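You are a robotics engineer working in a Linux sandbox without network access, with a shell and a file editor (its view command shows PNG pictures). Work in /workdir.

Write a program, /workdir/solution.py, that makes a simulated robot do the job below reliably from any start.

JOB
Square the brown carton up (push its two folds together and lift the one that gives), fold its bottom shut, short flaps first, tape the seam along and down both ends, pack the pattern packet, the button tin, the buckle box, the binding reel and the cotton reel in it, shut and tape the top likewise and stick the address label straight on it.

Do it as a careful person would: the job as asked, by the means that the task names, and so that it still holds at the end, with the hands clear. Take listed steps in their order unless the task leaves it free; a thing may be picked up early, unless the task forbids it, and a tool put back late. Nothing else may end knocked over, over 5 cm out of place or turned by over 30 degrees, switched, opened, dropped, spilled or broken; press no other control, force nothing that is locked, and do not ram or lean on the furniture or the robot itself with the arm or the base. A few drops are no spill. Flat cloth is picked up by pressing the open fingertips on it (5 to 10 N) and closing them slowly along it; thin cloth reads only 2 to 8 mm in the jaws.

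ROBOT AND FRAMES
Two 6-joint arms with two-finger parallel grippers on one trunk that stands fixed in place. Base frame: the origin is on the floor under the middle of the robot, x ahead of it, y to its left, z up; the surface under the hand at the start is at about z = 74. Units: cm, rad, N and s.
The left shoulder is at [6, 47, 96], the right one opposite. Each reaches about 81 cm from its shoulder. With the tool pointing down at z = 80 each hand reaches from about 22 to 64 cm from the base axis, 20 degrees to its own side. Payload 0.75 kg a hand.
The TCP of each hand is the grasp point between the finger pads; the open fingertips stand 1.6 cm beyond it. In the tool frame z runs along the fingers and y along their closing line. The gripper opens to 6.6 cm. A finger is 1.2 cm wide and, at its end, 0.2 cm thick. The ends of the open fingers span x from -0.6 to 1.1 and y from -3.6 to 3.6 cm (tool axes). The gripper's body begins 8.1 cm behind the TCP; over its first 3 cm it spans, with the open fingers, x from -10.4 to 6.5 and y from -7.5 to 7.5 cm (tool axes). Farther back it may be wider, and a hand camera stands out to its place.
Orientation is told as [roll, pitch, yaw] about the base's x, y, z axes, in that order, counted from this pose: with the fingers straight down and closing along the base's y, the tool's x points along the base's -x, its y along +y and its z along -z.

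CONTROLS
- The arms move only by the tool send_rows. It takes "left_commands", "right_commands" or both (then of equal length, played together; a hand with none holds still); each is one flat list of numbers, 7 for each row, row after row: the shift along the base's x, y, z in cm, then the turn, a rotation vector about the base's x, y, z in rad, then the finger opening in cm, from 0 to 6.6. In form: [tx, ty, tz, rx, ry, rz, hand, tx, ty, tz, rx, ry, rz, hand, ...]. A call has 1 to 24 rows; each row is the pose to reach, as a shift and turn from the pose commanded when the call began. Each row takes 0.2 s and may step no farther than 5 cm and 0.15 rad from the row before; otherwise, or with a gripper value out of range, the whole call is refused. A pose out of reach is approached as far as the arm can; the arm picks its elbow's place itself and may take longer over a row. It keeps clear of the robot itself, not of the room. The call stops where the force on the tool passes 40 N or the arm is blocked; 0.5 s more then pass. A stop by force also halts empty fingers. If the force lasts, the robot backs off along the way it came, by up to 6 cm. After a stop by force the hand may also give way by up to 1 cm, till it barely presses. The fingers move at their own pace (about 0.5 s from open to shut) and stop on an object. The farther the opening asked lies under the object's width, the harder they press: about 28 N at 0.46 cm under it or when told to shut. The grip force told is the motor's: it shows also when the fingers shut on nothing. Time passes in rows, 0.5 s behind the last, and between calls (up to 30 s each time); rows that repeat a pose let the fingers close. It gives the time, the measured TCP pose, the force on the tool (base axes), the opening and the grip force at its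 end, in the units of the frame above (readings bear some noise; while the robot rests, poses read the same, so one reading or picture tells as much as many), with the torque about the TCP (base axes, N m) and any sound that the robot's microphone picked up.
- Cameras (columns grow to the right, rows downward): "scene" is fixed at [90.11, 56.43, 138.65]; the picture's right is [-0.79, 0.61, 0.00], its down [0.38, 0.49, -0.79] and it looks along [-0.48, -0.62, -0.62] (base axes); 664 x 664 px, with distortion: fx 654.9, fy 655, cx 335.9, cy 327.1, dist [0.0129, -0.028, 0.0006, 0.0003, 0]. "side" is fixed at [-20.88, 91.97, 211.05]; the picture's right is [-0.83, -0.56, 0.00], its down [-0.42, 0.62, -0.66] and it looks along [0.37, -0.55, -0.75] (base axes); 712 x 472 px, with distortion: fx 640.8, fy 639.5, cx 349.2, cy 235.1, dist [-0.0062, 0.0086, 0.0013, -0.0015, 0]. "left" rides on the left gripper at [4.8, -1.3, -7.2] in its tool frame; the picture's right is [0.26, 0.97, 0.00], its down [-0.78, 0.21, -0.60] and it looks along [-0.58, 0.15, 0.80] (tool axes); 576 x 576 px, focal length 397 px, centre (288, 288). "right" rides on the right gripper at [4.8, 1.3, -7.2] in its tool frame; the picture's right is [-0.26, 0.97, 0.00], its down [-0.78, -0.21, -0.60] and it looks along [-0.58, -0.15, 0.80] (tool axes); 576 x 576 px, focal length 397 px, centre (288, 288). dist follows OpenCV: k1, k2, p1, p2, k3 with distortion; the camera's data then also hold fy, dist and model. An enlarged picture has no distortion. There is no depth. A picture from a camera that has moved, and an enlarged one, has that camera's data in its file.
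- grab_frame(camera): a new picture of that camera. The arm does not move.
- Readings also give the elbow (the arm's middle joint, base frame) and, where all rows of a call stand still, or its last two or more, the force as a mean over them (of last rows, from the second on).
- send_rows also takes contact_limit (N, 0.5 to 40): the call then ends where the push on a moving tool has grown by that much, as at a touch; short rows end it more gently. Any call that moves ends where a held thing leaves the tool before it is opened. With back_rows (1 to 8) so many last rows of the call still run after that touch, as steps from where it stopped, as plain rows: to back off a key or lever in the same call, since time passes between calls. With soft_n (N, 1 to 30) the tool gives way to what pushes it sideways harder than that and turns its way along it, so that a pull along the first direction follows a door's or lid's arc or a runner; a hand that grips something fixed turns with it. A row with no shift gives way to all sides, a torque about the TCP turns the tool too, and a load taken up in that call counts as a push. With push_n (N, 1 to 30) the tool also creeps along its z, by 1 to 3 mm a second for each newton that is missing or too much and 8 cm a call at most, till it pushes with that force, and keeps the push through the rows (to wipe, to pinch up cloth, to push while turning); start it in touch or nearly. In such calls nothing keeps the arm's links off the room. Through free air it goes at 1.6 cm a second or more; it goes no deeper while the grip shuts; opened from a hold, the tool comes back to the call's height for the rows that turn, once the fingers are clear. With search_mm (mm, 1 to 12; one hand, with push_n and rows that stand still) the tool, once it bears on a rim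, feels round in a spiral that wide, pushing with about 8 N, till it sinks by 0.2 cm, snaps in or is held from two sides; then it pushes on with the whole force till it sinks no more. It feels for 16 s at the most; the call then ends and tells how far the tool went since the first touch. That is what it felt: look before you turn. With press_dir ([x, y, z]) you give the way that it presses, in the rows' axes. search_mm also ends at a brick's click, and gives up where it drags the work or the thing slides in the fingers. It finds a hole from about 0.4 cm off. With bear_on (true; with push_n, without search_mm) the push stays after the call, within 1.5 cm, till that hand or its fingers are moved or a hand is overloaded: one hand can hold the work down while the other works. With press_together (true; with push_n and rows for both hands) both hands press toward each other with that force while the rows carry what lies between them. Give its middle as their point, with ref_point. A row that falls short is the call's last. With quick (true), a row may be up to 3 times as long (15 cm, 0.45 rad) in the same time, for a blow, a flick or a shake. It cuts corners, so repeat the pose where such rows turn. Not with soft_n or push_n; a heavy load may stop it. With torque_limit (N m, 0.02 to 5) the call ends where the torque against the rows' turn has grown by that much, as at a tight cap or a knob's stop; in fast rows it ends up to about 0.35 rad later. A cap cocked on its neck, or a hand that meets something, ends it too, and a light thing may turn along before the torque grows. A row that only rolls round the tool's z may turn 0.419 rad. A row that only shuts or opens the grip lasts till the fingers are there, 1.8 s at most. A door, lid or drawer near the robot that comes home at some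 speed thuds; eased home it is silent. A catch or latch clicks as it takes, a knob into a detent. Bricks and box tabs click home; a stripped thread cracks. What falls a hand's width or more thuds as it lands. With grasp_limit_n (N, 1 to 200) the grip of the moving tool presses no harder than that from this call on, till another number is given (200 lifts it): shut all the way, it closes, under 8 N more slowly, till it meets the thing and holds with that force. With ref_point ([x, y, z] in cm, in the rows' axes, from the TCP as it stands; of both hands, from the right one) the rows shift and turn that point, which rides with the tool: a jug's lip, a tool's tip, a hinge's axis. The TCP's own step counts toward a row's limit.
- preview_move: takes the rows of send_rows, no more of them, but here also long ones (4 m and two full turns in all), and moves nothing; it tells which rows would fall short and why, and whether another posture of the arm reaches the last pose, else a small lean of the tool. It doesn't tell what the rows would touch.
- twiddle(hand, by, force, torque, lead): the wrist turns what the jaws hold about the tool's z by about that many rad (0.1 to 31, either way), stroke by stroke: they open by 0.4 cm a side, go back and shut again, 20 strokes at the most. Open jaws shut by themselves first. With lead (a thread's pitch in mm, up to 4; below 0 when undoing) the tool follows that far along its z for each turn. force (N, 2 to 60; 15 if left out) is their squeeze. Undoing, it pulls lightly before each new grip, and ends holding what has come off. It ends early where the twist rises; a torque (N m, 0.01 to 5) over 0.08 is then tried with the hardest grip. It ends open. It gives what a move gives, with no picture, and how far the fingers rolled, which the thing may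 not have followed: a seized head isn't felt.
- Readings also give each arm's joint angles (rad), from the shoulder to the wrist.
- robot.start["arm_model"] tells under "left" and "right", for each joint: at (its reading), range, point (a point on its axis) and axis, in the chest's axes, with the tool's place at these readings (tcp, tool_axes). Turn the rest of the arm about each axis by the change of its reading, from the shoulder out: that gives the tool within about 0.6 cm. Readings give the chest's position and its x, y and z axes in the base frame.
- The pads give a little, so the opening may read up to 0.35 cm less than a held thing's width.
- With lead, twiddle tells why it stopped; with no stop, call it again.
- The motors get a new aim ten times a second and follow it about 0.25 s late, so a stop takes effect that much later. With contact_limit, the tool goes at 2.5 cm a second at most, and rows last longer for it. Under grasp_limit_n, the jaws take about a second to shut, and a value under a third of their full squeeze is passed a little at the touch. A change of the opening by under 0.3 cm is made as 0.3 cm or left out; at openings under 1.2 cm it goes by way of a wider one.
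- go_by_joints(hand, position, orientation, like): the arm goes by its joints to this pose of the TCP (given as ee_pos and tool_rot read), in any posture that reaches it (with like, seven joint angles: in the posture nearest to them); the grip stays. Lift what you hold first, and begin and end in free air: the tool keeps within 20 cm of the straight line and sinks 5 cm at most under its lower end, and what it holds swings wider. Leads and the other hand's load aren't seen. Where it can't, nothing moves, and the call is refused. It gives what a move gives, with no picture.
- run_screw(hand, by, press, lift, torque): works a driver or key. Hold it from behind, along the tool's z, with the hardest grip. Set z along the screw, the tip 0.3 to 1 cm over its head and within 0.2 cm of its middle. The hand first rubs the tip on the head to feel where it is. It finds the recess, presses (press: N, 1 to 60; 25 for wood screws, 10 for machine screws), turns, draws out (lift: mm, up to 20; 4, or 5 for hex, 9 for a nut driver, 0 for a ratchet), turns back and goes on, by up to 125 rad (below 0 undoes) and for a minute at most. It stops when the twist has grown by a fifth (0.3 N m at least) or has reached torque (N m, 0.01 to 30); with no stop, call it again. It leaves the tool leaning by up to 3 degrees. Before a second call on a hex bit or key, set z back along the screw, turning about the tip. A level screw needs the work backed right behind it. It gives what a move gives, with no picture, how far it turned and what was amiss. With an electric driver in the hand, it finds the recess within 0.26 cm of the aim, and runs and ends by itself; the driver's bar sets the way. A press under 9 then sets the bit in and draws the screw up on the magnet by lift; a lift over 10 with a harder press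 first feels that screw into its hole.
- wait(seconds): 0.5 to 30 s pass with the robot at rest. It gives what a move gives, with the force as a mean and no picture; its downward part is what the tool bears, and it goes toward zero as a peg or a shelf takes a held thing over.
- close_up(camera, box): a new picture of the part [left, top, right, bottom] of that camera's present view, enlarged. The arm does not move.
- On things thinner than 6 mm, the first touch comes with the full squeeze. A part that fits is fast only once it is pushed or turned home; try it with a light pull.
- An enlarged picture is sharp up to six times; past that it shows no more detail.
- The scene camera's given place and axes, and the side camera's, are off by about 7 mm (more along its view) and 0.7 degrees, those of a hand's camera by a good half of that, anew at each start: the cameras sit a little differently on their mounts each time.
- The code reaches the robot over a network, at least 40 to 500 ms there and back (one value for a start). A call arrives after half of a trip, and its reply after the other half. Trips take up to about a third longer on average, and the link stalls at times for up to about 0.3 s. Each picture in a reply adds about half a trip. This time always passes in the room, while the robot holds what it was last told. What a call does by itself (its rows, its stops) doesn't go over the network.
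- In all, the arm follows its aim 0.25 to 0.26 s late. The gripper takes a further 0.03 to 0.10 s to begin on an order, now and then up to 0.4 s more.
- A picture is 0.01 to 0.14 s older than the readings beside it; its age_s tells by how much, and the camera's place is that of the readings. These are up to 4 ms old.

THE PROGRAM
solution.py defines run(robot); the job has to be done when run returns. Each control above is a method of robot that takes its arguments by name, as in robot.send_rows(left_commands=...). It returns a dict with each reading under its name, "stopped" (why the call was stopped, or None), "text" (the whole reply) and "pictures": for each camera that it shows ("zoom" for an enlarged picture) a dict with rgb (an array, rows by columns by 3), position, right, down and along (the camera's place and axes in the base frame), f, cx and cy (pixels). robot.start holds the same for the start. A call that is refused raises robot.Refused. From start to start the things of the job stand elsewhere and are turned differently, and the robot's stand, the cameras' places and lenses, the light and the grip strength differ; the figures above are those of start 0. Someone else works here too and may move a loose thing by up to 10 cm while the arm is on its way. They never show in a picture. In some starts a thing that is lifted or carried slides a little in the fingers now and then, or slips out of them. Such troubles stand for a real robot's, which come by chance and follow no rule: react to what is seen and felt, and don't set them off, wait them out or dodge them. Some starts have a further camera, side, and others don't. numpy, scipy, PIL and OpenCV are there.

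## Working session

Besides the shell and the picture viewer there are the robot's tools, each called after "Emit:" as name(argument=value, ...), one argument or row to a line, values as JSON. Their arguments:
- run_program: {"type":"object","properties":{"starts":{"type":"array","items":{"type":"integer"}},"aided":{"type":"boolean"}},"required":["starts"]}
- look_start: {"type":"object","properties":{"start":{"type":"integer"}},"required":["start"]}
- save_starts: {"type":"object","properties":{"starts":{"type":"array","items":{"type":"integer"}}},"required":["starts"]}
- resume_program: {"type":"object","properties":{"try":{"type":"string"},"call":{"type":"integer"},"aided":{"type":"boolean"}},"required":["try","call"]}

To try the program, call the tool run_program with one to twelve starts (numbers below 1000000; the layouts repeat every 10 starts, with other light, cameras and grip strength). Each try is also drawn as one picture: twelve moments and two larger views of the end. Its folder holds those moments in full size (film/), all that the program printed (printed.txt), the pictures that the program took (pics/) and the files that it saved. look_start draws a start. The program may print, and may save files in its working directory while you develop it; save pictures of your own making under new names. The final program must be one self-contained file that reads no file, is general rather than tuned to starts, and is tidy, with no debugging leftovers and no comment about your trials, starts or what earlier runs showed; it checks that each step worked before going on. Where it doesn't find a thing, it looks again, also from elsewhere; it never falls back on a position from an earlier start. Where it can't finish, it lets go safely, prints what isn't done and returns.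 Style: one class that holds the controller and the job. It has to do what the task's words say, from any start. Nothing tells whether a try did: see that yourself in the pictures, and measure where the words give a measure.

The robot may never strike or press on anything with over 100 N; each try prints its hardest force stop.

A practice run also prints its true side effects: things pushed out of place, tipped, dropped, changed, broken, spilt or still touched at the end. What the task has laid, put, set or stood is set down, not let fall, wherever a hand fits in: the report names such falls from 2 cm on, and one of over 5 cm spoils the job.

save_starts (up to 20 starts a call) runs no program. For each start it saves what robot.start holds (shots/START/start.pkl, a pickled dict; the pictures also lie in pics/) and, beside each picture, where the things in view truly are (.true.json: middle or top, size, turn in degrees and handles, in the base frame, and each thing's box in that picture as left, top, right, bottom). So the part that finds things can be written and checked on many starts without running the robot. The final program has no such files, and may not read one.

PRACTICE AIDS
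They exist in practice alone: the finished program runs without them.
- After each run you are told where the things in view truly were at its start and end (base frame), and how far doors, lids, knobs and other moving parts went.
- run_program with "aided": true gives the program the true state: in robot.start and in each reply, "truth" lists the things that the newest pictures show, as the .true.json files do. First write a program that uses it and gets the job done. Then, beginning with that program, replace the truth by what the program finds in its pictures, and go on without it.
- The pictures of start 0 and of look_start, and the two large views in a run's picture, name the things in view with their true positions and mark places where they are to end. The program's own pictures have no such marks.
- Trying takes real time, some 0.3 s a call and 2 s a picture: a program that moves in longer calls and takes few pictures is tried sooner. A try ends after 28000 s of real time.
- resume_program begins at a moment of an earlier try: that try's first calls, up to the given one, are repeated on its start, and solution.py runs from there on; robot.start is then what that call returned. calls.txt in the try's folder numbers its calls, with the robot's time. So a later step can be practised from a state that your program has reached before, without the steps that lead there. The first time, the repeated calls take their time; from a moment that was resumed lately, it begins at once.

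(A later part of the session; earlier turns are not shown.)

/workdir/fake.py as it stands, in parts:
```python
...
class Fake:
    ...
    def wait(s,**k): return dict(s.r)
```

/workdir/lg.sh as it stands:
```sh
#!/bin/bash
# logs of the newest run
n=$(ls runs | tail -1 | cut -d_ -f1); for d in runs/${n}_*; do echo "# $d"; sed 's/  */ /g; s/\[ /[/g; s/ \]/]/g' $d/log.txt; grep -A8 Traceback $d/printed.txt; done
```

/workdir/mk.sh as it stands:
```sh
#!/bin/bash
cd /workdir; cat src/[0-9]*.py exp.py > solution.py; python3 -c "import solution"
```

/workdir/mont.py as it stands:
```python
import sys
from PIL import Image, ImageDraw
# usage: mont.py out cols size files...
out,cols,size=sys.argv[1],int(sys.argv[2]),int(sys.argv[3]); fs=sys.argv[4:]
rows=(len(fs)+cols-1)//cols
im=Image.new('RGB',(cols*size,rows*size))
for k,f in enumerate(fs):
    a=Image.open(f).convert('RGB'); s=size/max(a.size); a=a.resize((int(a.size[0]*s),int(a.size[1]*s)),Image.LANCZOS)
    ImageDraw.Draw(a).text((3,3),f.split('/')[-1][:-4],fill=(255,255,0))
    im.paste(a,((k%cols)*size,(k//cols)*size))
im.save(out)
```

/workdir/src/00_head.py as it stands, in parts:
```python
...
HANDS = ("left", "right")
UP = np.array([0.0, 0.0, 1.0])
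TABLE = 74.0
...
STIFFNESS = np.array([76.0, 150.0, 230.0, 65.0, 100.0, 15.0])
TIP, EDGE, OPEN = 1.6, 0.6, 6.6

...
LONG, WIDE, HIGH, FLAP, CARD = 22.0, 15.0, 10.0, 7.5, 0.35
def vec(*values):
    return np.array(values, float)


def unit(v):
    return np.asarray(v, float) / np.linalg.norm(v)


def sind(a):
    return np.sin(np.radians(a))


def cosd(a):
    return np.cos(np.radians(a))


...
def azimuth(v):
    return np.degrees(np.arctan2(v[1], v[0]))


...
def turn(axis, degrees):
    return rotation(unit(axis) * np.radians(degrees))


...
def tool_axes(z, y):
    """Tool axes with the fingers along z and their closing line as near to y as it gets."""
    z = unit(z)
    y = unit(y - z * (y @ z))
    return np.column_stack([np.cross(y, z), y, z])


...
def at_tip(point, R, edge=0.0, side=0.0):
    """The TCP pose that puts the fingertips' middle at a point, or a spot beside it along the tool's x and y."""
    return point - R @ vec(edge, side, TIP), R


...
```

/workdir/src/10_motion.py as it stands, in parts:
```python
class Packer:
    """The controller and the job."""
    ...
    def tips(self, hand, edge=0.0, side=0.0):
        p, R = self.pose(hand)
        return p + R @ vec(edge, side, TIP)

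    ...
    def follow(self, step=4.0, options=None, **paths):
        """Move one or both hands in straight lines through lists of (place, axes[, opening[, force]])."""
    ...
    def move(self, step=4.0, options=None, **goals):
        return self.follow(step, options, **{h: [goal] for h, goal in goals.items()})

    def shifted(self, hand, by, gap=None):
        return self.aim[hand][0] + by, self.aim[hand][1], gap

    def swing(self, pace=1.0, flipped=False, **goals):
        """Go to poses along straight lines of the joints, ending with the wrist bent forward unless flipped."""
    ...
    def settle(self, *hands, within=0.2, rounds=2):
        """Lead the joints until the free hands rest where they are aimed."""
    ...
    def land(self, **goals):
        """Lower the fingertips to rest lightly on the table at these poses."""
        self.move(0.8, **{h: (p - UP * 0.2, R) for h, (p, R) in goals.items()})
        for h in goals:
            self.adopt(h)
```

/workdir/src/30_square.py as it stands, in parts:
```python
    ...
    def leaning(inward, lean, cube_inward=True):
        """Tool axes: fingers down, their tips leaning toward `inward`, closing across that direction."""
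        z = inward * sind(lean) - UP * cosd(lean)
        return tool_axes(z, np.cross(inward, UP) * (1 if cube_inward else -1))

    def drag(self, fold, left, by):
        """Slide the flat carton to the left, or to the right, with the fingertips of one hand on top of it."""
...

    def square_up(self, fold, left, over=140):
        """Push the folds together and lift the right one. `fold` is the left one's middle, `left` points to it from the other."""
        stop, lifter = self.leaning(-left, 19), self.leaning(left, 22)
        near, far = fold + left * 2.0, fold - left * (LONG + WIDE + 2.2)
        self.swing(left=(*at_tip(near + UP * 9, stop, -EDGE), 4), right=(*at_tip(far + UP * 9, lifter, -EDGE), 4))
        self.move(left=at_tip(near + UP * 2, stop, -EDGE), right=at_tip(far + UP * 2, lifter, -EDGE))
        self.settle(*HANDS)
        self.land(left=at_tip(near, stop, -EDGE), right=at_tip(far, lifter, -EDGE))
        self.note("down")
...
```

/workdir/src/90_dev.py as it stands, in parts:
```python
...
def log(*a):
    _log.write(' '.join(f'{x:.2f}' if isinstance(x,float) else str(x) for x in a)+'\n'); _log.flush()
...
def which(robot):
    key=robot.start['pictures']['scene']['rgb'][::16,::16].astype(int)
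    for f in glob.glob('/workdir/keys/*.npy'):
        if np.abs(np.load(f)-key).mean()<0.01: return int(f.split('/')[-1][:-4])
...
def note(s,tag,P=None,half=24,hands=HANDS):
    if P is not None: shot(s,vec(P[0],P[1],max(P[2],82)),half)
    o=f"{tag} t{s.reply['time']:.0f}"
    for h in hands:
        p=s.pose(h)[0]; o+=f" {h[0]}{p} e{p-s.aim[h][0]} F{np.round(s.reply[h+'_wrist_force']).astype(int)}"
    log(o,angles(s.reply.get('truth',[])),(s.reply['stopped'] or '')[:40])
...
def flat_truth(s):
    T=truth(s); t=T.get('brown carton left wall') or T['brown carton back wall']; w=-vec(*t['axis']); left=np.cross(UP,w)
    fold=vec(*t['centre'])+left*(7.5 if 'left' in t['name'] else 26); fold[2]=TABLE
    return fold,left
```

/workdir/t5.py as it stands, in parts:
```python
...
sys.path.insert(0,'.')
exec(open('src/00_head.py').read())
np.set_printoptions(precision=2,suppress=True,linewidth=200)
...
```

```bash
cd /workdir && python3 - <<'E'
p='src/30_square.py'; s=open(p).read()
a=s.index('    def square_up')
s=s[:a]+'''    def corner_hold(self, middle, across, axis, apart, leans, force, tilt=0.0):
        """Waypoints of both hands with their fingertips' inner edges on two opposite corners of the tube."""
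        above, out = np.cross(across, axis), []
        for inward, lean in zip((across, -across), leans):
            z = inward * sind(lean) - above * cosd(lean)
            y = axis * np.sign(np.cross(inward, above) @ axis)
            R = tool_axes(z * cosd(tilt) + axis * sind(tilt), y)
            side = -SPREAD / 2 * np.sign(y @ axis)
            point = middle - inward * apart / 2 - axis * SPREAD / 2
            out.append((*at_tip(point, R, EDGE, side), SPREAD, inward * force))
        return out

    def both(self, holds, step=4.0):
        return self.follow(step, left=[h[0] for h in holds], right=[h[1] for h in holds])

    def square_up(self, fold, left, place, over=140):
        """Push the folds together and lift the right one. `fold` is the left one's middle, `left` points to it from the other."""
        stop, lifter = self.leaning(-left, 22), self.leaning(left, 15)
        near, far = fold + left * 2.0, fold - left * (LONG + WIDE + 2.2)
        self.swing(left=(*at_tip(near + UP * 9, stop, -EDGE), SPREAD), right=(*at_tip(far + UP * 9, lifter, -EDGE), SPREAD))
        self.move(left=at_tip(near + UP * 2, stop, -EDGE), right=at_tip(far + UP * 2, lifter, -EDGE))
        self.settle(*HANDS)
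        self.land(left=at_tip(near, stop, -EDGE), right=at_tip(far, lifter, -EDGE))
        self.note("down")
        apart = (self.tips("left", EDGE) - self.tips("right", EDGE)) @ left
        self.move(0.6, right=self.shifted("right", left * (apart - LONG - WIDE + 1.0) + UP * 0.1))
        self.note("seek")
        near, far = self.tips("left", EDGE), self.tips("right", EDGE)
        log(near, far)
        axis = np.cross(left, UP)
        slack = (near - far) @ left - LONG - WIDE

        def diagonal(angle):
            return -left * (LONG + WIDE * cosd(angle) + slack) + UP * WIDE * sind(angle)

        def opening(angle, force):
            d = diagonal(angle) + (far - near - diagonal(2)) * np.interp(angle, [17, 60], [1, 0])
            raised = np.interp(angle, [26, 95], [0, 1])
            slope = np.degrees(np.arcsin(unit(d)[2])) * (1 - raised)
            across = -left * cosd(slope) + UP * sind(slope)
            middle = near + diagonal(2) * vec(0.5, 0.5, 0) + UP * (d[2] / 2 + raised * 8)
            middle += left * (diagonal(2) - d) @ left / 2 * np.interp(angle, [17, 50], [-1, 0]) * left if False else 0
            leans = (np.interp(angle, [26, 95], [22, 45]) - slope, np.interp(angle, [2, 8, 40, 95], [15, 25, 28, 45]) + slope)
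            return self.corner_hold(middle, across, axis, np.linalg.norm(d), leans, force)

        self.both([opening(a, f) for a, f in [(2, 8), (3, 14), (5, 16), (8, 18), (11, 20), (14, 21), (17, 21)]], 1.5)
        self.note("lifted")
        self.both([opening(a, np.interp(a, [17, 38], [20, 5])) for a in range(20, 42, 3)])
        self.note("41")
        self.both([opening(a, 4) for a in range(45, 96, 5)])
        self.note("95", fold - left * 18 + UP * 14)
        start = (self.tips("left", EDGE) + self.tips("right", EDGE)) / 2
        start = sum(p + R @ vec(EDGE, 0, TIP) for p, R in self.aim.values()) / 2
        goal, way = place

        def standing(f, angle, height, tilt=0.0):
            across = turn(UP, (way - azimuth(-left)) * f) @ -left
            middle = start + (goal - start) * f
            middle[2] = TABLE + height
            lean = np.interp(f, [0, 0.6], [45, 90])
            return self.corner_hold(middle, across, turn(across, -90 * f) @ np.cross(UP, across), np.linalg.norm(diagonal(angle)),
                                    (lean, lean), 4, tilt)

        self.both([standing(0, 100, 20)] + [standing(f, 100 + 10 * f, 20) for f in np.linspace(0, 1, 15)[1:]])
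        self.note("rolled", goal + UP * 18)
        self.both([standing(1, a, h, t) for a, h, t in zip(np.linspace(110, over, 8), np.linspace(20, 14.5, 8), np.linspace(0, 20, 8))])
        self.note("over", goal + UP * 14)
        self.both([standing(1, over, h, 20) for h in (13.5, 12.8, 12.2)] + [standing(1, a, 12.2, 20) for a in np.linspace(over, 50, 12)])
        self.note("free", goal + UP * 12)
'''
s=s.replace('''            middle += left * (diagonal(2) - d) @ left / 2 * np.interp(angle, [17, 50], [-1, 0]) * left if False else 0
''','').replace('''        start = (self.tips("left", EDGE) + self.tips("right", EDGE)) / 2
''','')
open(p,'w').write(s)
p='src/00_head.py'; s=open(p).read()
s=s.replace("TIP, EDGE, OPEN = 1.6, 0.6, 6.6","TIP, EDGE, OPEN, SPREAD = 1.6, 0.6, 6.6, 5.0")
open(p,'w').write(s)
E
cat > exp.py <<'E'
def run(robot):
    S=which(robot); log('start',S); s=Packer(robot)
    fold,left=flat_truth(s)
    if S==13: s.drag(fold,left,5); s.note('dragged',fold-left*18,30); fold,left=flat_truth(s)
    s.square_up(fold,left,(vec(44,{13:0}.get(S,6),74),-90),{13:130,15:145,25:160}[S])
E
./mk.sh && python3 dry.py 13 15 v 2>&1 | tail -32; cat dry.py | head -40
```

```text
start 13
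  call 1 drag:271  r: w54.2 room0.48 q4 0.98 jump0.10 q=[0.78, 0.74, 1.25, 0.23, 0.98, 2.24]
  call 2 drag:272  r: w52.2 room0.39 q4 0.86 jump0.03 q=[0.78, 0.84, 1.27, 0.25, 0.86, 2.2]
  call 3 drag:274  r: w55.6 room0.23 q4 0.86 jump0.05 q=[0.86, 0.99, 1.02, 0.21, 0.97, 2.31]
  call 4 drag:275  r: w56.1 room0.28 q4 1.01 jump0.05 q=[0.84, 0.86, 0.97, 0.19, 1.12, 2.34]
  call 5 square_up:296  l: w47.5 room0.64 q4 0.82 jump0.08 q=[0.56, 0.47, 1.7, 0.45, 0.82, 1.84] r: w55.4 room0.39 q4 0.86 jump0.06 q=[0.44, 0.38, 1.82, 0.32, 0.86, 1.81]
  call 6 square_up:297  l: w43.8 room0.61 q4 0.66 jump0.08 q=[0.56, 0.61, 1.73, 0.55, 0.66, 1.71] r: w41.2 room0.69 q4 0.68 jump0.09 q=[0.44, 0.53, 1.86, 0.38, 0.68, 1.72]
  call 7 land:255  l: w43.7 room0.56 q4 0.62 jump0.02 q=[0.56, 0.66, 1.73, 0.58, 0.62, 1.67] r: w41.0 room0.64 q4 0.63 jump0.02 q=[0.44, 0.59, 1.85, 0.41, 0.63, 1.68]
  call 8 square_up:302  r: w42.4 room0.61 q4 0.63 jump0.02 q=[0.5, 0.61, 1.79, 0.39, 0.65, 1.77]
  call 9 both:290  l: w44.3 room0.56 q4 0.62 jump0.02 q=[0.66, 0.64, 1.7, 0.61, 0.62, 1.68] r: w42.4 room0.61 q4 0.63 jump0.17 q=[0.52, 0.52, 1.85, 0.72, 0.69, 1.47]
  call 10 both:290  l: w44.4 room0.57 q4 0.62 jump0.02 q=[0.58, 0.61, 1.73, 0.7, 0.65, 1.59] r: w41.6 room0.72 q4 0.70 jump0.02 q=[0.46, 0.4, 1.83, 0.65, 0.81, 1.58]
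  call 11 both:290  l: w43.8 room0.63 q4 0.66 jump0.03 q=[0.55, 0.42, 1.72, 1.0, 0.82, 1.45] r: w41.7 room0.84 q4 0.82 jump0.04 q=[0.43, 0.36, 1.83, 1.01, 0.88, 1.33]
  call 12 both:290  l: w45.3 room0.62 q4 0.85 jump0.11 q=[0.4, 0.59, 1.88, 1.87, 1.34, 2.2] r: w43.7 room0.63 q4 0.91 jump0.12 q=[0.4, 0.59, 1.88, 1.87, 1.34, 2.2]
  call 13 both:290  l: w41.5 room0.63 q4 1.02 jump0.05 q=[0.46, 0.57, 1.83, 1.65, 1.02, 2.37] r: w41.5 room0.63 q4 1.02 jump0.05 q=[0.46, 0.57, 1.83, 1.65, 1.02, 2.37]
  call 14 both:290  l: w41.6 room0.60 q4 1.02 jump0.03 q=[0.27, 0.57, 1.95, 1.56, 1.15, 2.24] r: w41.6 room0.60 q4 1.02 jump0.03 q=[0.27, 0.57, 1.95, 1.56, 1.15, 2.24]
  calls 14 time 37
start 15
  call 1 square_up:296  l: w41.5 room0.74 q4 0.75 jump0.10 q=[0.34, 0.2, 2.15, 0.55, 0.75, 1.49] r: w59.4 room0.36 q4 0.80 jump0.09 q=[0.76, 0.42, 1.75, 0.26, 0.8, 2.18]
  call 2 square_up:297  l: w33.4 room0.83 q4 0.57 jump0.12 q=[0.34, 0.39, 2.18, 0.73, 0.57, 1.28] r: w42.8 room0.65 q4 0.63 jump0.09 q=[0.76, 0.57, 1.78, 0.32, 0.63, 2.1]
  call 3 land:255  l: w33.3 room0.76 q4 0.52 jump0.03 q=[0.34, 0.46, 2.18, 0.8, 0.52, 1.19] r: w42.6 room0.60 q4 0.58 jump0.02 q=[0.76, 0.62, 1.78, 0.34, 0.58, 2.07]
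  call 4 square_up:302  r: w44.6 room0.56 q4 0.59 jump0.02 q=[0.81, 0.67, 1.68, 0.31, 0.62, 2.15]
  call 5 both:290  l: w33.8 room0.76 q4 0.52 jump0.03 q=[0.43, 0.45, 2.16, 0.83, 0.53, 1.2] r: w44.9 room0.56 q4 0.51 jump0.20 q=[0.84, 0.55, 1.78, 0.67, 0.55, 1.82]
  call 6 both:290  l: w33.8 room0.77 q4 0.52 jump0.02 q=[0.35, 0.39, 2.18, 0.89, 0.6, 1.14] r: w43.2 room0.69 q4 0.56 jump0.02 q=[0.78, 0.44, 1.75, 0.58, 0.67, 1.93]
  call 7 both:290  l: w33.9 room0.85 q4 0.62 jump0.03 q=[0.31, 0.16, 2.15, 1.06, 0.9, 1.14] r: w43.2 room0.80 q4 0.65 jump0.06 q=[0.76, 0.39, 1.77, 1.03, 0.65, 1.58]
  call 8 both:290  l: w38.5 room0.67 q4 0.93 jump0.13 q=[0.25, 0.55, 1.96, 1.76, 1.44, 2.18] r: w44.3 room0.58 q4 0.68 jump0.13 q=[0.53, 0.64, 1.76, 1.96, 1.24, 2.24]
  call 9 both:290  l: w39.8 room0.67 q4 1.08 jump0.05 q=[0.37, 0.53, 1.9, 1.6, 1.08, 2.33] r: w45.5 room0.56 q4 0.90 jump0.05 q=[0.62, 0.66, 1.64, 1.7, 0.9, 2.48]
  call 10 both:290  l: w39.9 room0.63 q4 1.08 jump0.03 q=[0.11, 0.54, 2.0, 1.45, 1.23, 2.2] r: w45.6 room0.51 q4 0.90 jump0.03 q=[0.41, 0.6, 1.87, 1.66, 1.06, 2.29]
  calls 10 time 28
import solution,fake,sys
for S in [int(a) for a in sys.argv[1:] if a!='v'] or range(10):
    print('start',S); f=fake.Fake(S,solution,'v' in sys.argv)
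    try: solution.run(f)
    except KeyError as e: print('KeyError',e)
    print('  calls',f.n,'time',round(f.t))
```

Emit:
run_program(
  starts=[13,15,25],
  aided=true,
)

```text
start 13: the program ran to its end; ended at 38 s after 22 calls; force stops 0; side effects: none; picture: runs/020_start13/film.png
truly, at the start (base frame, cm): brown carton middle [43.0, 3.5, 74.2], turned -90.0 degrees; pattern packet middle [67.8, 29.9, 75.9], turned -129.0 degrees; brown carton inside top [38.5, 3.5, 81.8], turned -90.0 degrees; button tin middle [64.1, 39.5, 76.1], turned -133.0 degrees; buckle box middle [58.0, 32.9, 76.0], turned -141.0 degrees; binding reel middle [57.9, 45.4, 76.0], turned -133.0 degrees; cotton reel middle [51.7, 38.8, 77.4], turned -133.0 degrees; address label middle [47.5, -45.8, 82.4], turned -90.0 degrees; brown carton back bottom flap middle [34.1, -11.5, 75.1], turned to 0.0 degrees (shut 90.0, open 0.0); brown carton back wall middle [43.0, -11.5, 75.1], turned to 178.0 degrees (shut 90.0, open 0.0); brown carton front bottom flap middle [34.1, 3.5, 74.2], turned to 0.0 degrees (shut 90.0, open 0.0); brown carton left bottom flap middle [34.5, 7.0, 74.8], turned to 0.0 degrees (shut 90.0, open 0.0); brown carton left wall middle [43.0, 7.0, 74.8], turned to 2.0 degrees (shut 90.0, open 0.0); brown carton back top flap middle [51.9, -11.5, 75.1], turned to 0.0 degrees (shut 90.0, open 0.0); brown carton front top flap middle [51.9, 3.5, 74.2], turned to 0.0 degrees (shut 90.0, open 0.0); brown carton left top flap middle [51.5, 7.0, 74.8], turned to 0.0 degrees (shut 90.0, open 0.0)
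truly, at the end (base frame, cm): brown carton middle [44.6, 7.5, 74.2], turned -89.0 degrees; pattern packet middle [67.8, 29.9, 75.9], turned -129.0 degrees; brown carton inside top [40.2, 7.4, 81.8], turned -89.0 degrees; button tin middle [64.1, 39.5, 76.1], turned -133.0 degrees; buckle box middle [58.0, 32.9, 76.0], turned -141.0 degrees; binding reel middle [57.9, 45.4, 76.0], turned -133.0 degrees; cotton reel middle [51.7, 38.8, 77.4], turned -133.0 degrees; address label middle [47.5, -45.8, 82.4], turned -90.0 degrees; brown carton left wall middle [44.6, 11.0, 74.8], turned to 2.0 degrees (shut 90.0, open 0.0); brown carton back wall middle [44.8, -7.5, 75.1], turned to 178.0 degrees (shut 90.0, open 0.0); brown carton left bottom flap middle [36.1, 10.9, 74.8], turned to -0.2 degrees (shut 90.0, open 0.0); brown carton back bottom flap middle [36.0, -7.6, 75.1], turned to -0.2 degrees (shut 90.0, open 0.0); brown carton left top flap middle [53.1, 11.1, 74.9], turned to -0.8 degrees (shut 90.0, open 0.0); red tape gun middle [44.7, -32.8, 77.8], turned 10.0 degrees; brown carton front bottom flap middle [35.7, 7.3, 74.2], turned to 0.6 degrees (shut 90.0, open 0.0); brown carton front top flap middle [53.5, 7.6, 74.3], turned to 1.2 degrees (shut 90.0, open 0.0)
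truly, parts that move: brown carton back bottom flap turns from 90 (shut) to 0 (open) degrees: 0 at the start, -0.3 to 0 on the way, -0.2 at the end; brown carton back wall turns from 90 (shut) to 0 (open) degrees: 178 at the start, 178 to 178 on the way, 178 at the end; brown carton front bottom flap turns from 90 (shut) to 0 (open) degrees: 0 at the start, 0 to 0.6 on the way, 0.6 at the end; brown carton left bottom flap turns from 90 (shut) to 0 (open) degrees: 0 at the start, -0.2 to 0.3 on the way, -0.2 at the end; brown carton left wall turns from 90 (shut) to 0 (open) degrees: 2 at the start, 2 to 2 on the way, 2 at the end; brown carton back top flap turns from 90 (shut) to 0 (open) degrees: 0 at the start, 0 to 0.2 on the way, 0.1 at the end; brown carton front top flap turns from 90 (shut) to 0 (open) degrees: 0 at the start, 0 to 1.9 on the way, 1.2 at the end; brown carton left top flap turns from 90 (shut) to 0 (open) degrees: 0 at the start, -1.7 to 0 on the way, -0.8 at the end

start 15: the program ran to its end; ended at 27 s after 15 calls; force stops 0; side effects: none; picture: runs/020_start15/film.png
truly, at the start (base frame, cm): brown carton middle [37.2, 15.5, 74.2], turned -90.0 degrees; pattern packet middle [43.7, 44.4, 75.9], turned 98.0 degrees; brown carton inside top [32.7, 15.5, 81.8], turned -90.0 degrees; button tin middle [53.2, 40.4, 76.1], turned 94.0 degrees; buckle box middle [52.6, 49.4, 76.0], turned 86.0 degrees; binding reel middle [61.7, 41.0, 76.0], turned 94.0 degrees; cotton reel middle [61.2, 50.0, 77.4], turned 94.0 degrees; address label middle [51.3, -39.7, 82.4], turned -91.0 degrees; brown carton back wall middle [37.1, 0.5, 75.1], turned to 178.0 degrees (shut 90.0, open 0.0); brown carton back bottom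 flap middle [28.2, 0.5, 75.1], turned to 0.0 degrees (shut 90.0, open 0.0); brown carton back top flap middle [46.0, 0.4, 75.1], turned to 0.0 degrees (shut 90.0, open 0.0); brown carton front bottom flap middle [28.3, 15.5, 74.2], turned to 0.0 degrees (shut 90.0, open 0.0); brown carton left wall middle [37.2, 19.0, 74.8], turned to 2.0 degrees (shut 90.0, open 0.0); brown carton front top flap middle [46.1, 15.4, 74.2], turned to 0.0 degrees (shut 90.0, open 0.0); brown carton left bottom flap middle [28.7, 19.0, 74.8], turned to 0.0 degrees (shut 90.0, open 0.0); brown carton left top flap middle [45.7, 18.9, 74.8], turned to 0.0 degrees (shut 90.0, open 0.0)
truly, at the end (base frame, cm): brown carton middle [31.9, 11.7, 74.2], turned -86.0 degrees; pattern packet middle [43.7, 44.4, 75.9], turned 98.0 degrees; brown carton inside top [27.5, 11.3, 81.8], turned -86.0 degrees; button tin middle [53.2, 40.4, 76.1], turned 94.0 degrees; buckle box middle [52.6, 49.4, 76.0], turned 86.0 degrees; binding reel middle [61.7, 41.0, 76.0], turned 94.0 degrees; cotton reel middle [61.2, 50.0, 77.4], turned 94.0 degrees; address label middle [51.3, -39.7, 82.4], turned -91.0 degrees; brown carton left top flap middle [40.0, 17.5, 79.1], turned to 0.1 degrees (shut 90.0, open 0.0); brown carton right top flap middle [41.7, -4.6, 78.8], turned to 1.2 degrees (shut 90.0, open 0.0); brown carton left wall middle [31.5, 16.8, 79.1], turned to 37.3 degrees (shut 90.0, open 0.0); brown carton back top flap middle [41.7, 0.5, 83.7], turned to 0.0 degrees (shut 90.0, open 0.0); brown carton right wall middle [33.2, -5.4, 78.8], turned to 37.3 degrees (shut 90.0, open 0.0); brown carton front top flap middle [40.8, 12.4, 74.2], turned to 0.9 degrees (shut 90.0, open 0.0); brown carton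 back wall middle [32.9, -0.2, 83.7], turned to 142.7 degrees (shut 90.0, open 0.0); red tape gun middle [48.6, -26.7, 77.8], turned 9.0 degrees
truly, parts that move: brown carton back wall turns from 90 (shut) to 0 (open) degrees: 178 at the start, 85 to 178 on the way, 142.7 at the end; brown carton back bottom flap turns from 90 (shut) to 0 (open) degrees: 0 at the start, 0 to 0.2 on the way, 0.2 at the end; brown carton back top flap turns from 90 (shut) to 0 (open) degrees: 0 at the start, 0 to 0 on the way, 0 at the end; brown carton front bottom flap turns from 90 (shut) to 0 (open) degrees: 0 at the start, 0 to 0 on the way, -0 at the end; brown carton left wall turns from 90 (shut) to 0 (open) degrees: 2 at the start, 2 to 95 on the way, 37.3 at the end; brown carton front top flap turns from 90 (shut) to 0 (open) degrees: 0 at the start, 0 to 0.9 on the way, 0.9 at the end; brown carton left bottom flap turns from 90 (shut) to 0 (open) degrees: 0 at the start, 0 to 0.2 on the way, 0.2 at the end; brown carton left top flap turns from 90 (shut) to 0 (open) degrees: 0 at the start, 0 to 0.1 on the way, 0.1 at the end

start 25: the program ran to its end; ended at 34 s after 15 calls; force stops 0; side effects: none; picture: runs/020_start25/film.png
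truly, at the start (base frame, cm): brown carton middle [37.2, 15.5, 74.2], turned -90.0 degrees; pattern packet middle [43.7, 44.4, 75.9], turned 98.0 degrees; brown carton inside top [32.7, 15.5, 81.8], turned -90.0 degrees; button tin middle [53.1, 40.5, 76.1], turned 94.0 degrees; buckle box middle [52.6, 49.5, 76.0], turned 86.0 degrees; binding reel middle [61.7, 41.0, 76.0], turned 94.0 degrees; cotton reel middle [61.2, 50.0, 77.4], turned 94.0 degrees; address label middle [51.3, -39.7, 82.4], turned -91.0 degrees; brown carton back wall middle [37.1, 0.5, 75.1], turned to 178.0 degrees (shut 90.0, open 0.0); brown carton back bottom flap middle [28.2, 0.6, 75.1], turned to 0.0 degrees (shut 90.0, open 0.0); brown carton back top flap middle [46.0, 0.4, 75.1], turned to 0.0 degrees (shut 90.0, open 0.0); brown carton front bottom flap middle [28.3, 15.5, 74.2], turned to 0.0 degrees (shut 90.0, open 0.0); brown carton left wall middle [37.2, 19.0, 74.8], turned to 2.0 degrees (shut 90.0, open 0.0); brown carton front top flap middle [46.1, 15.4, 74.2], turned to 0.0 degrees (shut 90.0, open 0.0); brown carton left bottom flap middle [28.7, 19.1, 74.8], turned to 0.0 degrees (shut 90.0, open 0.0); brown carton left top flap middle [45.7, 18.9, 74.8], turned to 0.0 degrees (shut 90.0, open 0.0)
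truly, at the end (base frame, cm): brown carton middle [31.6, 12.9, 74.2], turned -79.0 degrees; pattern packet middle [43.7, 44.4, 75.9], turned 98.0 degrees; brown carton inside top [27.2, 12.0, 81.9], turned -79.0 degrees; button tin middle [53.1, 40.5, 76.1], turned 94.0 degrees; buckle box middle [52.6, 49.5, 76.0], turned 86.0 degrees; binding reel middle [61.7, 41.0, 76.0], turned 94.0 degrees; cotton reel middle [61.2, 50.0, 77.4], turned 94.0 degrees; address label middle [51.3, -39.7, 82.4], turned -91.0 degrees; brown carton left top flap middle [39.0, 19.2, 78.5], turned to 0.2 degrees (shut 90.0, open 0.0); brown carton right top flap middle [43.4, -2.5, 78.2], turned to 1.2 degrees (shut 90.0, open 0.0); brown carton left wall middle [30.7, 17.5, 78.5], turned to 31.7 degrees (shut 90.0, open 0.0); brown carton front top flap middle [40.3, 14.7, 74.2], turned to 0.7 degrees (shut 90.0, open 0.0); brown carton right wall middle [35.1, -4.2, 78.2], turned to 31.7 degrees (shut 90.0, open 0.0); brown carton back top flap middle [42.8, 2.2, 82.4], turned to 0.0 degrees (shut 90.0, open 0.0); brown carton back wall middle [34.1, 0.4, 82.4], turned to 148.3 degrees (shut 90.0, open 0.0); red tape gun middle [48.6, -26.7, 77.8], turned 9.0 degrees
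truly, parts that move: brown carton back wall turns from 90 (shut) to 0 (open) degrees: 178 at the start, 85.3 to 178 on the way, 148.3 at the end; brown carton back bottom flap turns from 90 (shut) to 0 (open) degrees: 0 at the start, 0 to 0.2 on the way, 0.2 at the end; brown carton back top flap turns from 90 (shut) to 0 (open) degrees: 0 at the start, 0 to 0 on the way, 0 at the end; brown carton front bottom flap turns from 90 (shut) to 0 (open) degrees: 0 at the start, 0 to 0 on the way, 0 at the end; brown carton left wall turns from 90 (shut) to 0 (open) degrees: 2 at the start, 2 to 94.7 on the way, 31.7 at the end; brown carton front top flap turns from 90 (shut) to 0 (open) degrees: 0 at the start, 0 to 1 on the way, 0.7 at the end; brown carton left bottom flap turns from 90 (shut) to 0 (open) degrees: 0 at the start, 0 to 0.1 on the way, 0.1 at the end; brown carton left top flap turns from 90 (shut) to 0 (open) degrees: 0 at the start, 0 to 0.2 on the way, 0.2 at the end
```

```bash
cd /workdir && ./lg.sh | grep -v '^down\|^seek\|^drag'; n=$(ls runs | tail -1 | cut -d_ -f1); python3 mont.py v/m.png 4 330 $(for d in runs/${n}_*; do ls $d/pics/*zoom.png | tail -4; done)
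```

```text
# runs/020_start13
start 13
[43.6 19.6 74.2] [43.6 -18.1 74.8]
lifted t20 l[42.9 20.5 75.5] e[-0.7 0.1 0.] F[2 20 -4] r[42.7 -19.3 79.4] e[-0.2 -0.3 -0.4] F[7 -17 -3] th=2 B[f0 b0 l0] T[f0 l0] C=[42.9, 8.1, 75.2] y-90 t5 
41 t22 l[42.9 20.2 76.7] e[-0.7 0.9 -1.4] F[4 5 -9] r[42.8 -19. 85.] e[-0. -1.2 -0.9] F[0 -9 -3] th=2 B[f0 b0 l0] T[f0 l0] C=[43.0, 7.9, 77.8] y-90 t12 
 !! stops so far: 1 | stopped in row 11 (left hand): the arm was blocked (hand on something outside); the commanded pose is now the measured one
95 t25 l[45.8 21.6 87.2] e[0. 0. 0.] F[-3 1 0] r[45.8 -18.8 90.1] e[0. 0. 0.] F[1 0 0] th=2 B[b-0 l0] T[f2 b0 l-2] C=[44.7, 7.5, 75.2] y-89 t4 stopped in row 11 (left hand): the arm w
rolled t32 l[43.2 12.1 93.2] e[-0.2 -0.8 -0.8] F[7 -2 -5] r[43. -12.2 93.5] e[-0.4 0.7 -0.5] F[6 2 -6] th=2 B[f1 b-0 l-0] T[f1 b0 l-1] C=[44.6, 7.5, 74.2] y-89 t0 
over t34 l[42.5 10.6 88.2] e[-0.9 -0.4 -1.] F[-1 1 -5] r[42.5 -10.5 88.4] e[-0.9 0.6 -0.8] F[0 -1 -4] th=2 B[f1 b-0 l-0] T[f1 b0 l-1] C=[44.6, 7.5, 74.2] y-89 t0 
free t38 l[43. 18.4 86.6] e[-0.4 -1.1 -0.3] F[6 -2 -6] r[42.8 -18.5 86.8] e[-0.6 1. -0.1] F[6 2 -5] th=2 B[f1 b-0 l-0] T[f1 l-1] C=[44.6, 7.5, 74.2] y-89 t0 
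# runs/020_start15
start 15
[37.4 27.3 74.6] [37.1 -10.4 74.5]
lifted t10 l[37. 28.4 75.9] e[-0.4 0.3 -0.] F[0 22 -4] r[36.1 -10.8 79.8] e[-0.9 0.5 0.3] F[5 -12 0] th=18 B[f0 b0 l0] T[f0 b0 l0] C=[37.2, 15.8, 74.2] y-91 t0 
41 t13 l[36.9 26.9 78.] e[-0.5 -0.1 -0.5] F[7 1 -6] r[36. -10.3 85.3] e[-1. -0.2 -0.8] F[-2 -4 -3] th=39 B[f0 b0 l0] T[f1 b0 l0] C=[37.0, 14.2, 76.0] y-91 t3 
95 t16 l[36.7 23.1 90.] e[-0.7 -0. -0.8] F[1 1 -4] r[36.7 -6. 91.6] e[-0.4 0.1 0.8] F[0 -2 3] th=95 B[f-0 l0] T[b0 l0 r0] C=[36.1, 11.7, 83.1] y-94 t30 
rolled t21 l[42.7 18.4 93.9] e[-0.7 -0.4 -0.1] F[-6 2 3] r[42.2 -6.1 94.4] e[-1.1 0.8 0.4] F[-7 -4 2] th=41 B[b0 l0] T[f1 b0 l0 r1] C=[31.9, 11.7, 74.2] y-85 t0 
over t24 l[42.4 14.8 88.2] e[-1. -0.4 -1.] F[0 0 -5] r[42.3 -2.7 89.7] e[-1.1 0.5 0.5] F[-7 -6 2] th=41 B[b0 l0] T[f1 b0 l0 r1] C=[31.9, 11.7, 74.2] y-85 t0 
free t27 l[42.9 24.5 86.3] e[-0.5 -1. -0.6] F[6 -1 -5] r[42.5 -12.6 86.9] e[-0.9 0.9 0.] F[6 3 -4] th=37 B[l0] T[f1 b0 l0 r1] C=[31.9, 11.7, 74.2] y-86 t0 
# runs/020_start25
start 25
[37.1 27.4 74.6] [36.9 -10.3 74.5]
lifted t13 l[37. 28.4 75.8] e[-0.1 0.3 -0.] F[1 20 -4] r[36. -10.7 79.8] e[-0.8 0.5 0.3] F[6 -11 -2] th=18 B[f0 b0 l0] T[f0 b0 l0] C=[37.3, 15.8, 74.2] y-92 t0 
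41 t16 l[36.8 26.9 78.] e[-0.3 -0.2 -0.5] F[6 2 -6] r[35.8 -10.4 85.4] e[-1. -0.4 -0.6] F[-1 -4 -5] th=38 B[f0 b0 l0] T[f1 b0 l0] C=[36.9, 14.2, 76.0] y-92 t3 
95 t19 l[36.5 23.1 89.8] e[-0.6 0. -1.] F[0 2 -5] r[36.5 -6. 91.6] e[-0.3 0. 0.8] F[1 -1 1] th=95 B[l0 r-0] T[b0 l0 r-0] C=[36.1, 11.7, 83.1] y-94 t29 
rolled t25 l[42.8 18.3 93.8] e[-0.6 -0.5 -0.2] F[-5 2 3] r[42.1 -6.1 94.5] e[-1.3 0.7 0.4] F[-7 -3 3] th=41 B[b0 l0 r1] T[f1 b0 l0] C=[31.8, 11.3, 74.2] y-83 t0 
over t29 l[42.7 13. 88.5] e[-0.7 -0.3 -0.7] F[-2 3 -2] r[42.3 -0.9 89.6] e[-1.1 0.4 0.4] F[-7 -6 1] th=41 B[b0 l0 r1] T[f1 b0 l0] C=[31.8, 11.3, 74.2] y-83 t0 
free t33 l[42.9 24.5 86.2] e[-0.5 -1. -0.7] F[5 -2 -5] r[42.5 -12.7 86.9] e[-0.9 0.9 -0.] F[6 4 -5] th=32 B[l0 r1] T[f1 b0 l0] C=[31.6, 12.9, 74.2] y-79 t0 
```

View /workdir/v/m.png

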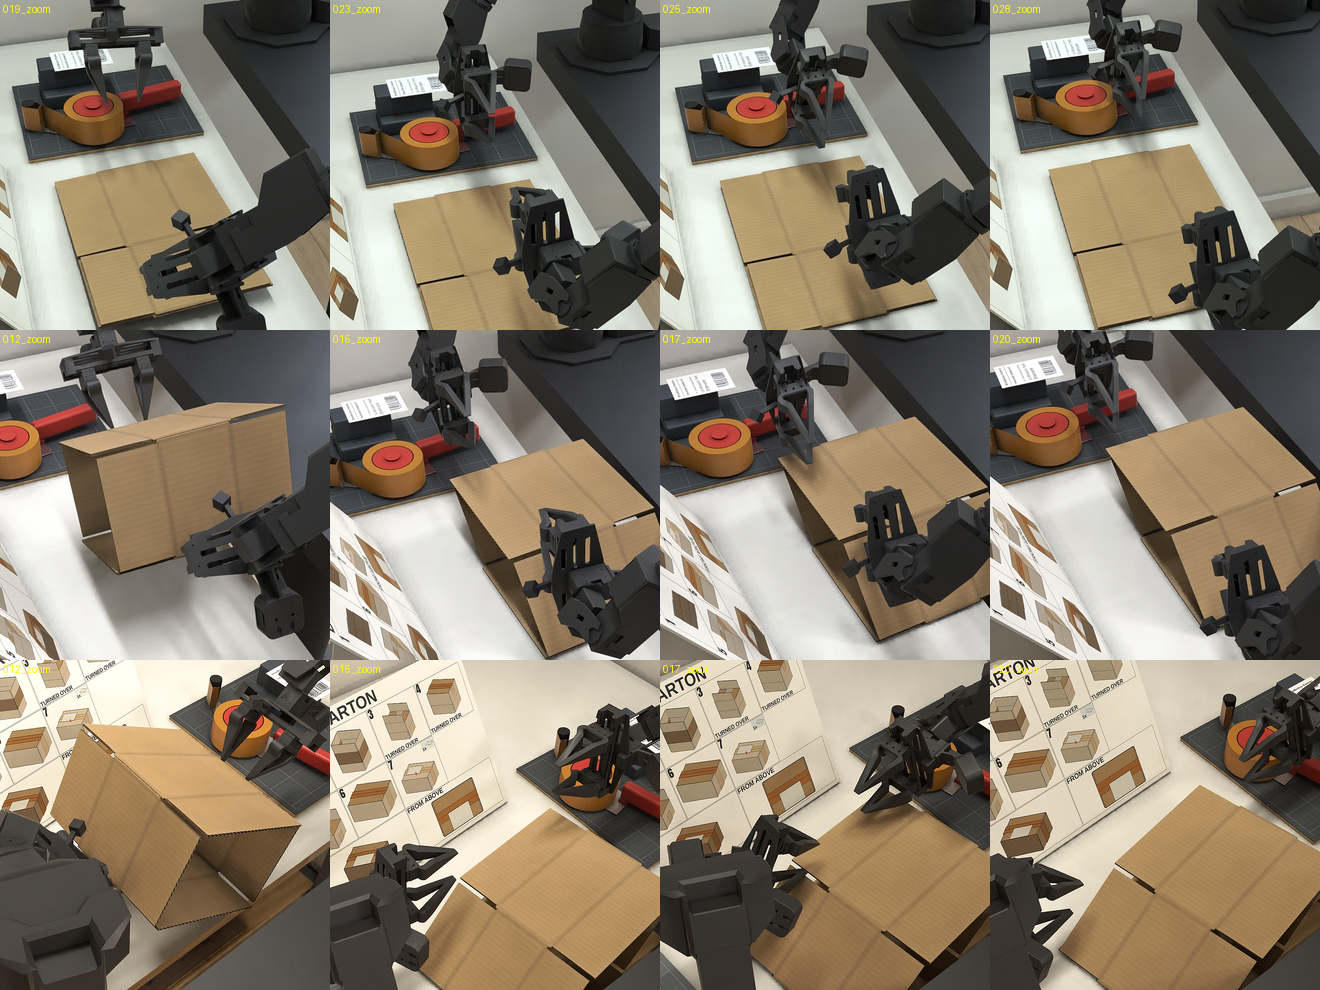

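```bash
cd /workdir
python3 - <<'E'
p='src/30_square.py'; s=open(p).read()
a=s.index('    def corner_hold')
s=s[:a]+'''    def both(self, holds, step=4.0):
        return self.follow(step, left=[h[0] for h in holds], right=[h[1] for h in holds])

    def square_up(self, fold, left, over=140):
        """Push the folds together and lift the right one. `fold` is the left one's middle, `left` points to it from the other."""
        stop, lifter = self.leaning(-left, 22), self.leaning(left, 18)
        near, far = fold + left * 2.0, fold - left * (LONG + WIDE + 2.4)
        self.swing(left=(*at_tip(near + UP * 9, stop, -EDGE), SPREAD), right=(*at_tip(far + UP * 9, lifter, -EDGE), SPREAD))
        self.move(left=at_tip(near + UP * 2, stop, -EDGE), right=at_tip(far + UP * 2, lifter, -EDGE))
        self.settle(*HANDS)
        self.land(left=at_tip(near, stop, -EDGE), right=at_tip(far, lifter, -EDGE))
        self.note("down")
        self.move(right=self.shifted("right", UP * 0.45 + left * 0.6))
        self.settle("right", within=0.12)
        self.note("hover")
        apart = (self.tips("left", EDGE) - self.tips("right", EDGE)) @ left
        self.move(0.6, right=self.shifted("right", left * (apart - LONG - WIDE + 1.0)))
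        self.note("seek")
        near, far = self.tips("left", EDGE), self.tips("right", EDGE)
        log(near, far)

        def hold(angle, tilt, force):
            """Both hands with the carton opened by `angle` and its left corner raised by `tilt` about the edge on the table."""
            moved = -left * np.interp(angle, [40, 90], [0, 8]) - UP * np.interp(angle, [40, 90], [0, 0.6])
            a = near + moved + LONG * (left * (cosd(tilt) - 1) + UP * sind(tilt))
            b = far + moved + WIDE * (left * (1 - cosd(angle - tilt)) + UP * (sind(angle - tilt) - sind(2)))
            along = unit(b - a) * force
            return ((*at_tip(a, self.leaning(-left, max(22, angle - tilt - 37)), EDGE), SPREAD, along - UP * 2 * (angle < 15)),
                    (*at_tip(b, self.leaning(left, np.interp(angle, [2, 8, 90, 150], [18, 25, 30, 40])), EDGE), SPREAD, -along))

        self.both([hold(a, 0, f) for a, f in [(2, 8), (3, 14), (5, 16), (8, 18), (11, 20), (14, 21), (17, 21)]], 1.5)
        self.note("lifted")
        self.both([hold(a, 0, np.interp(a, [17, 38], [20, 5])) for a in range(20, 42, 3)])
        self.note("41")
        self.both([hold(a, (a - 42) * 0.66, 3) for a in range(46, 96, 5)])
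        self.note("91", fold - left * 22 + UP * 14)
        self.both([hold(a, (a - 42) * 0.66, 3) for a in np.linspace(96, over, 13)])
        self.note("over", fold - left * 22 + UP * 14)
        self.both([hold(a, t, 0) for a, t in zip(np.linspace(over, 92, 12), np.linspace((over - 42) * 0.66, 22, 12))])
        self.note("back", fold - left * 22 + UP * 14)
        p, R = self.aim["right"]
        self.both([(hold(92, t, 0)[0], (p - left * out + UP * out / 2, R)) for t, out in ((20, 2), (17, 5), (14, 8))])
        self.follow(1.0, left=[self.shifted("left", left * 3), self.shifted("left", left * 5 + UP * 3)])
        self.note("free", fold - left * 22 + UP * 8)
'''
open(p,'w').write(s)
p='src/10_motion.py'; s=open(p).read()
s=s.replace("(p - UP * 0.2, R)","(p - UP * 0.45, R)")
open(p,'w').write(s)
E
cat > exp.py <<'E'
def run(robot):
    S=which(robot); log('start',S); s=Packer(robot)
    fold,left=flat_truth(s)
    if S==13: s.drag(fold,left,5); s.note('dragged',fold-left*18,30); fold,left=flat_truth(s)
    s.square_up(fold,left,{13:130,15:145,25:160}[S])
    s.reply=robot.wait(seconds=10); s.note('later')
E
./mk.sh && python3 dry.py 13 15 25 2>&1 | tail -32
```

```text
start 13
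  calls 16 time 36
start 15
  call 1 square_up:284  r: w59.4 room0.36 q4 0.76 jump0.09 q=[0.74, 0.4, 1.79, 0.34, 0.76, 2.1]
  calls 12 time 27
start 25
  call 1 square_up:284  r: w60.0 room0.35 q4 0.76 jump0.10 q=[0.74, 0.4, 1.79, 0.33, 0.76, 2.1]
  calls 12 time 27
```

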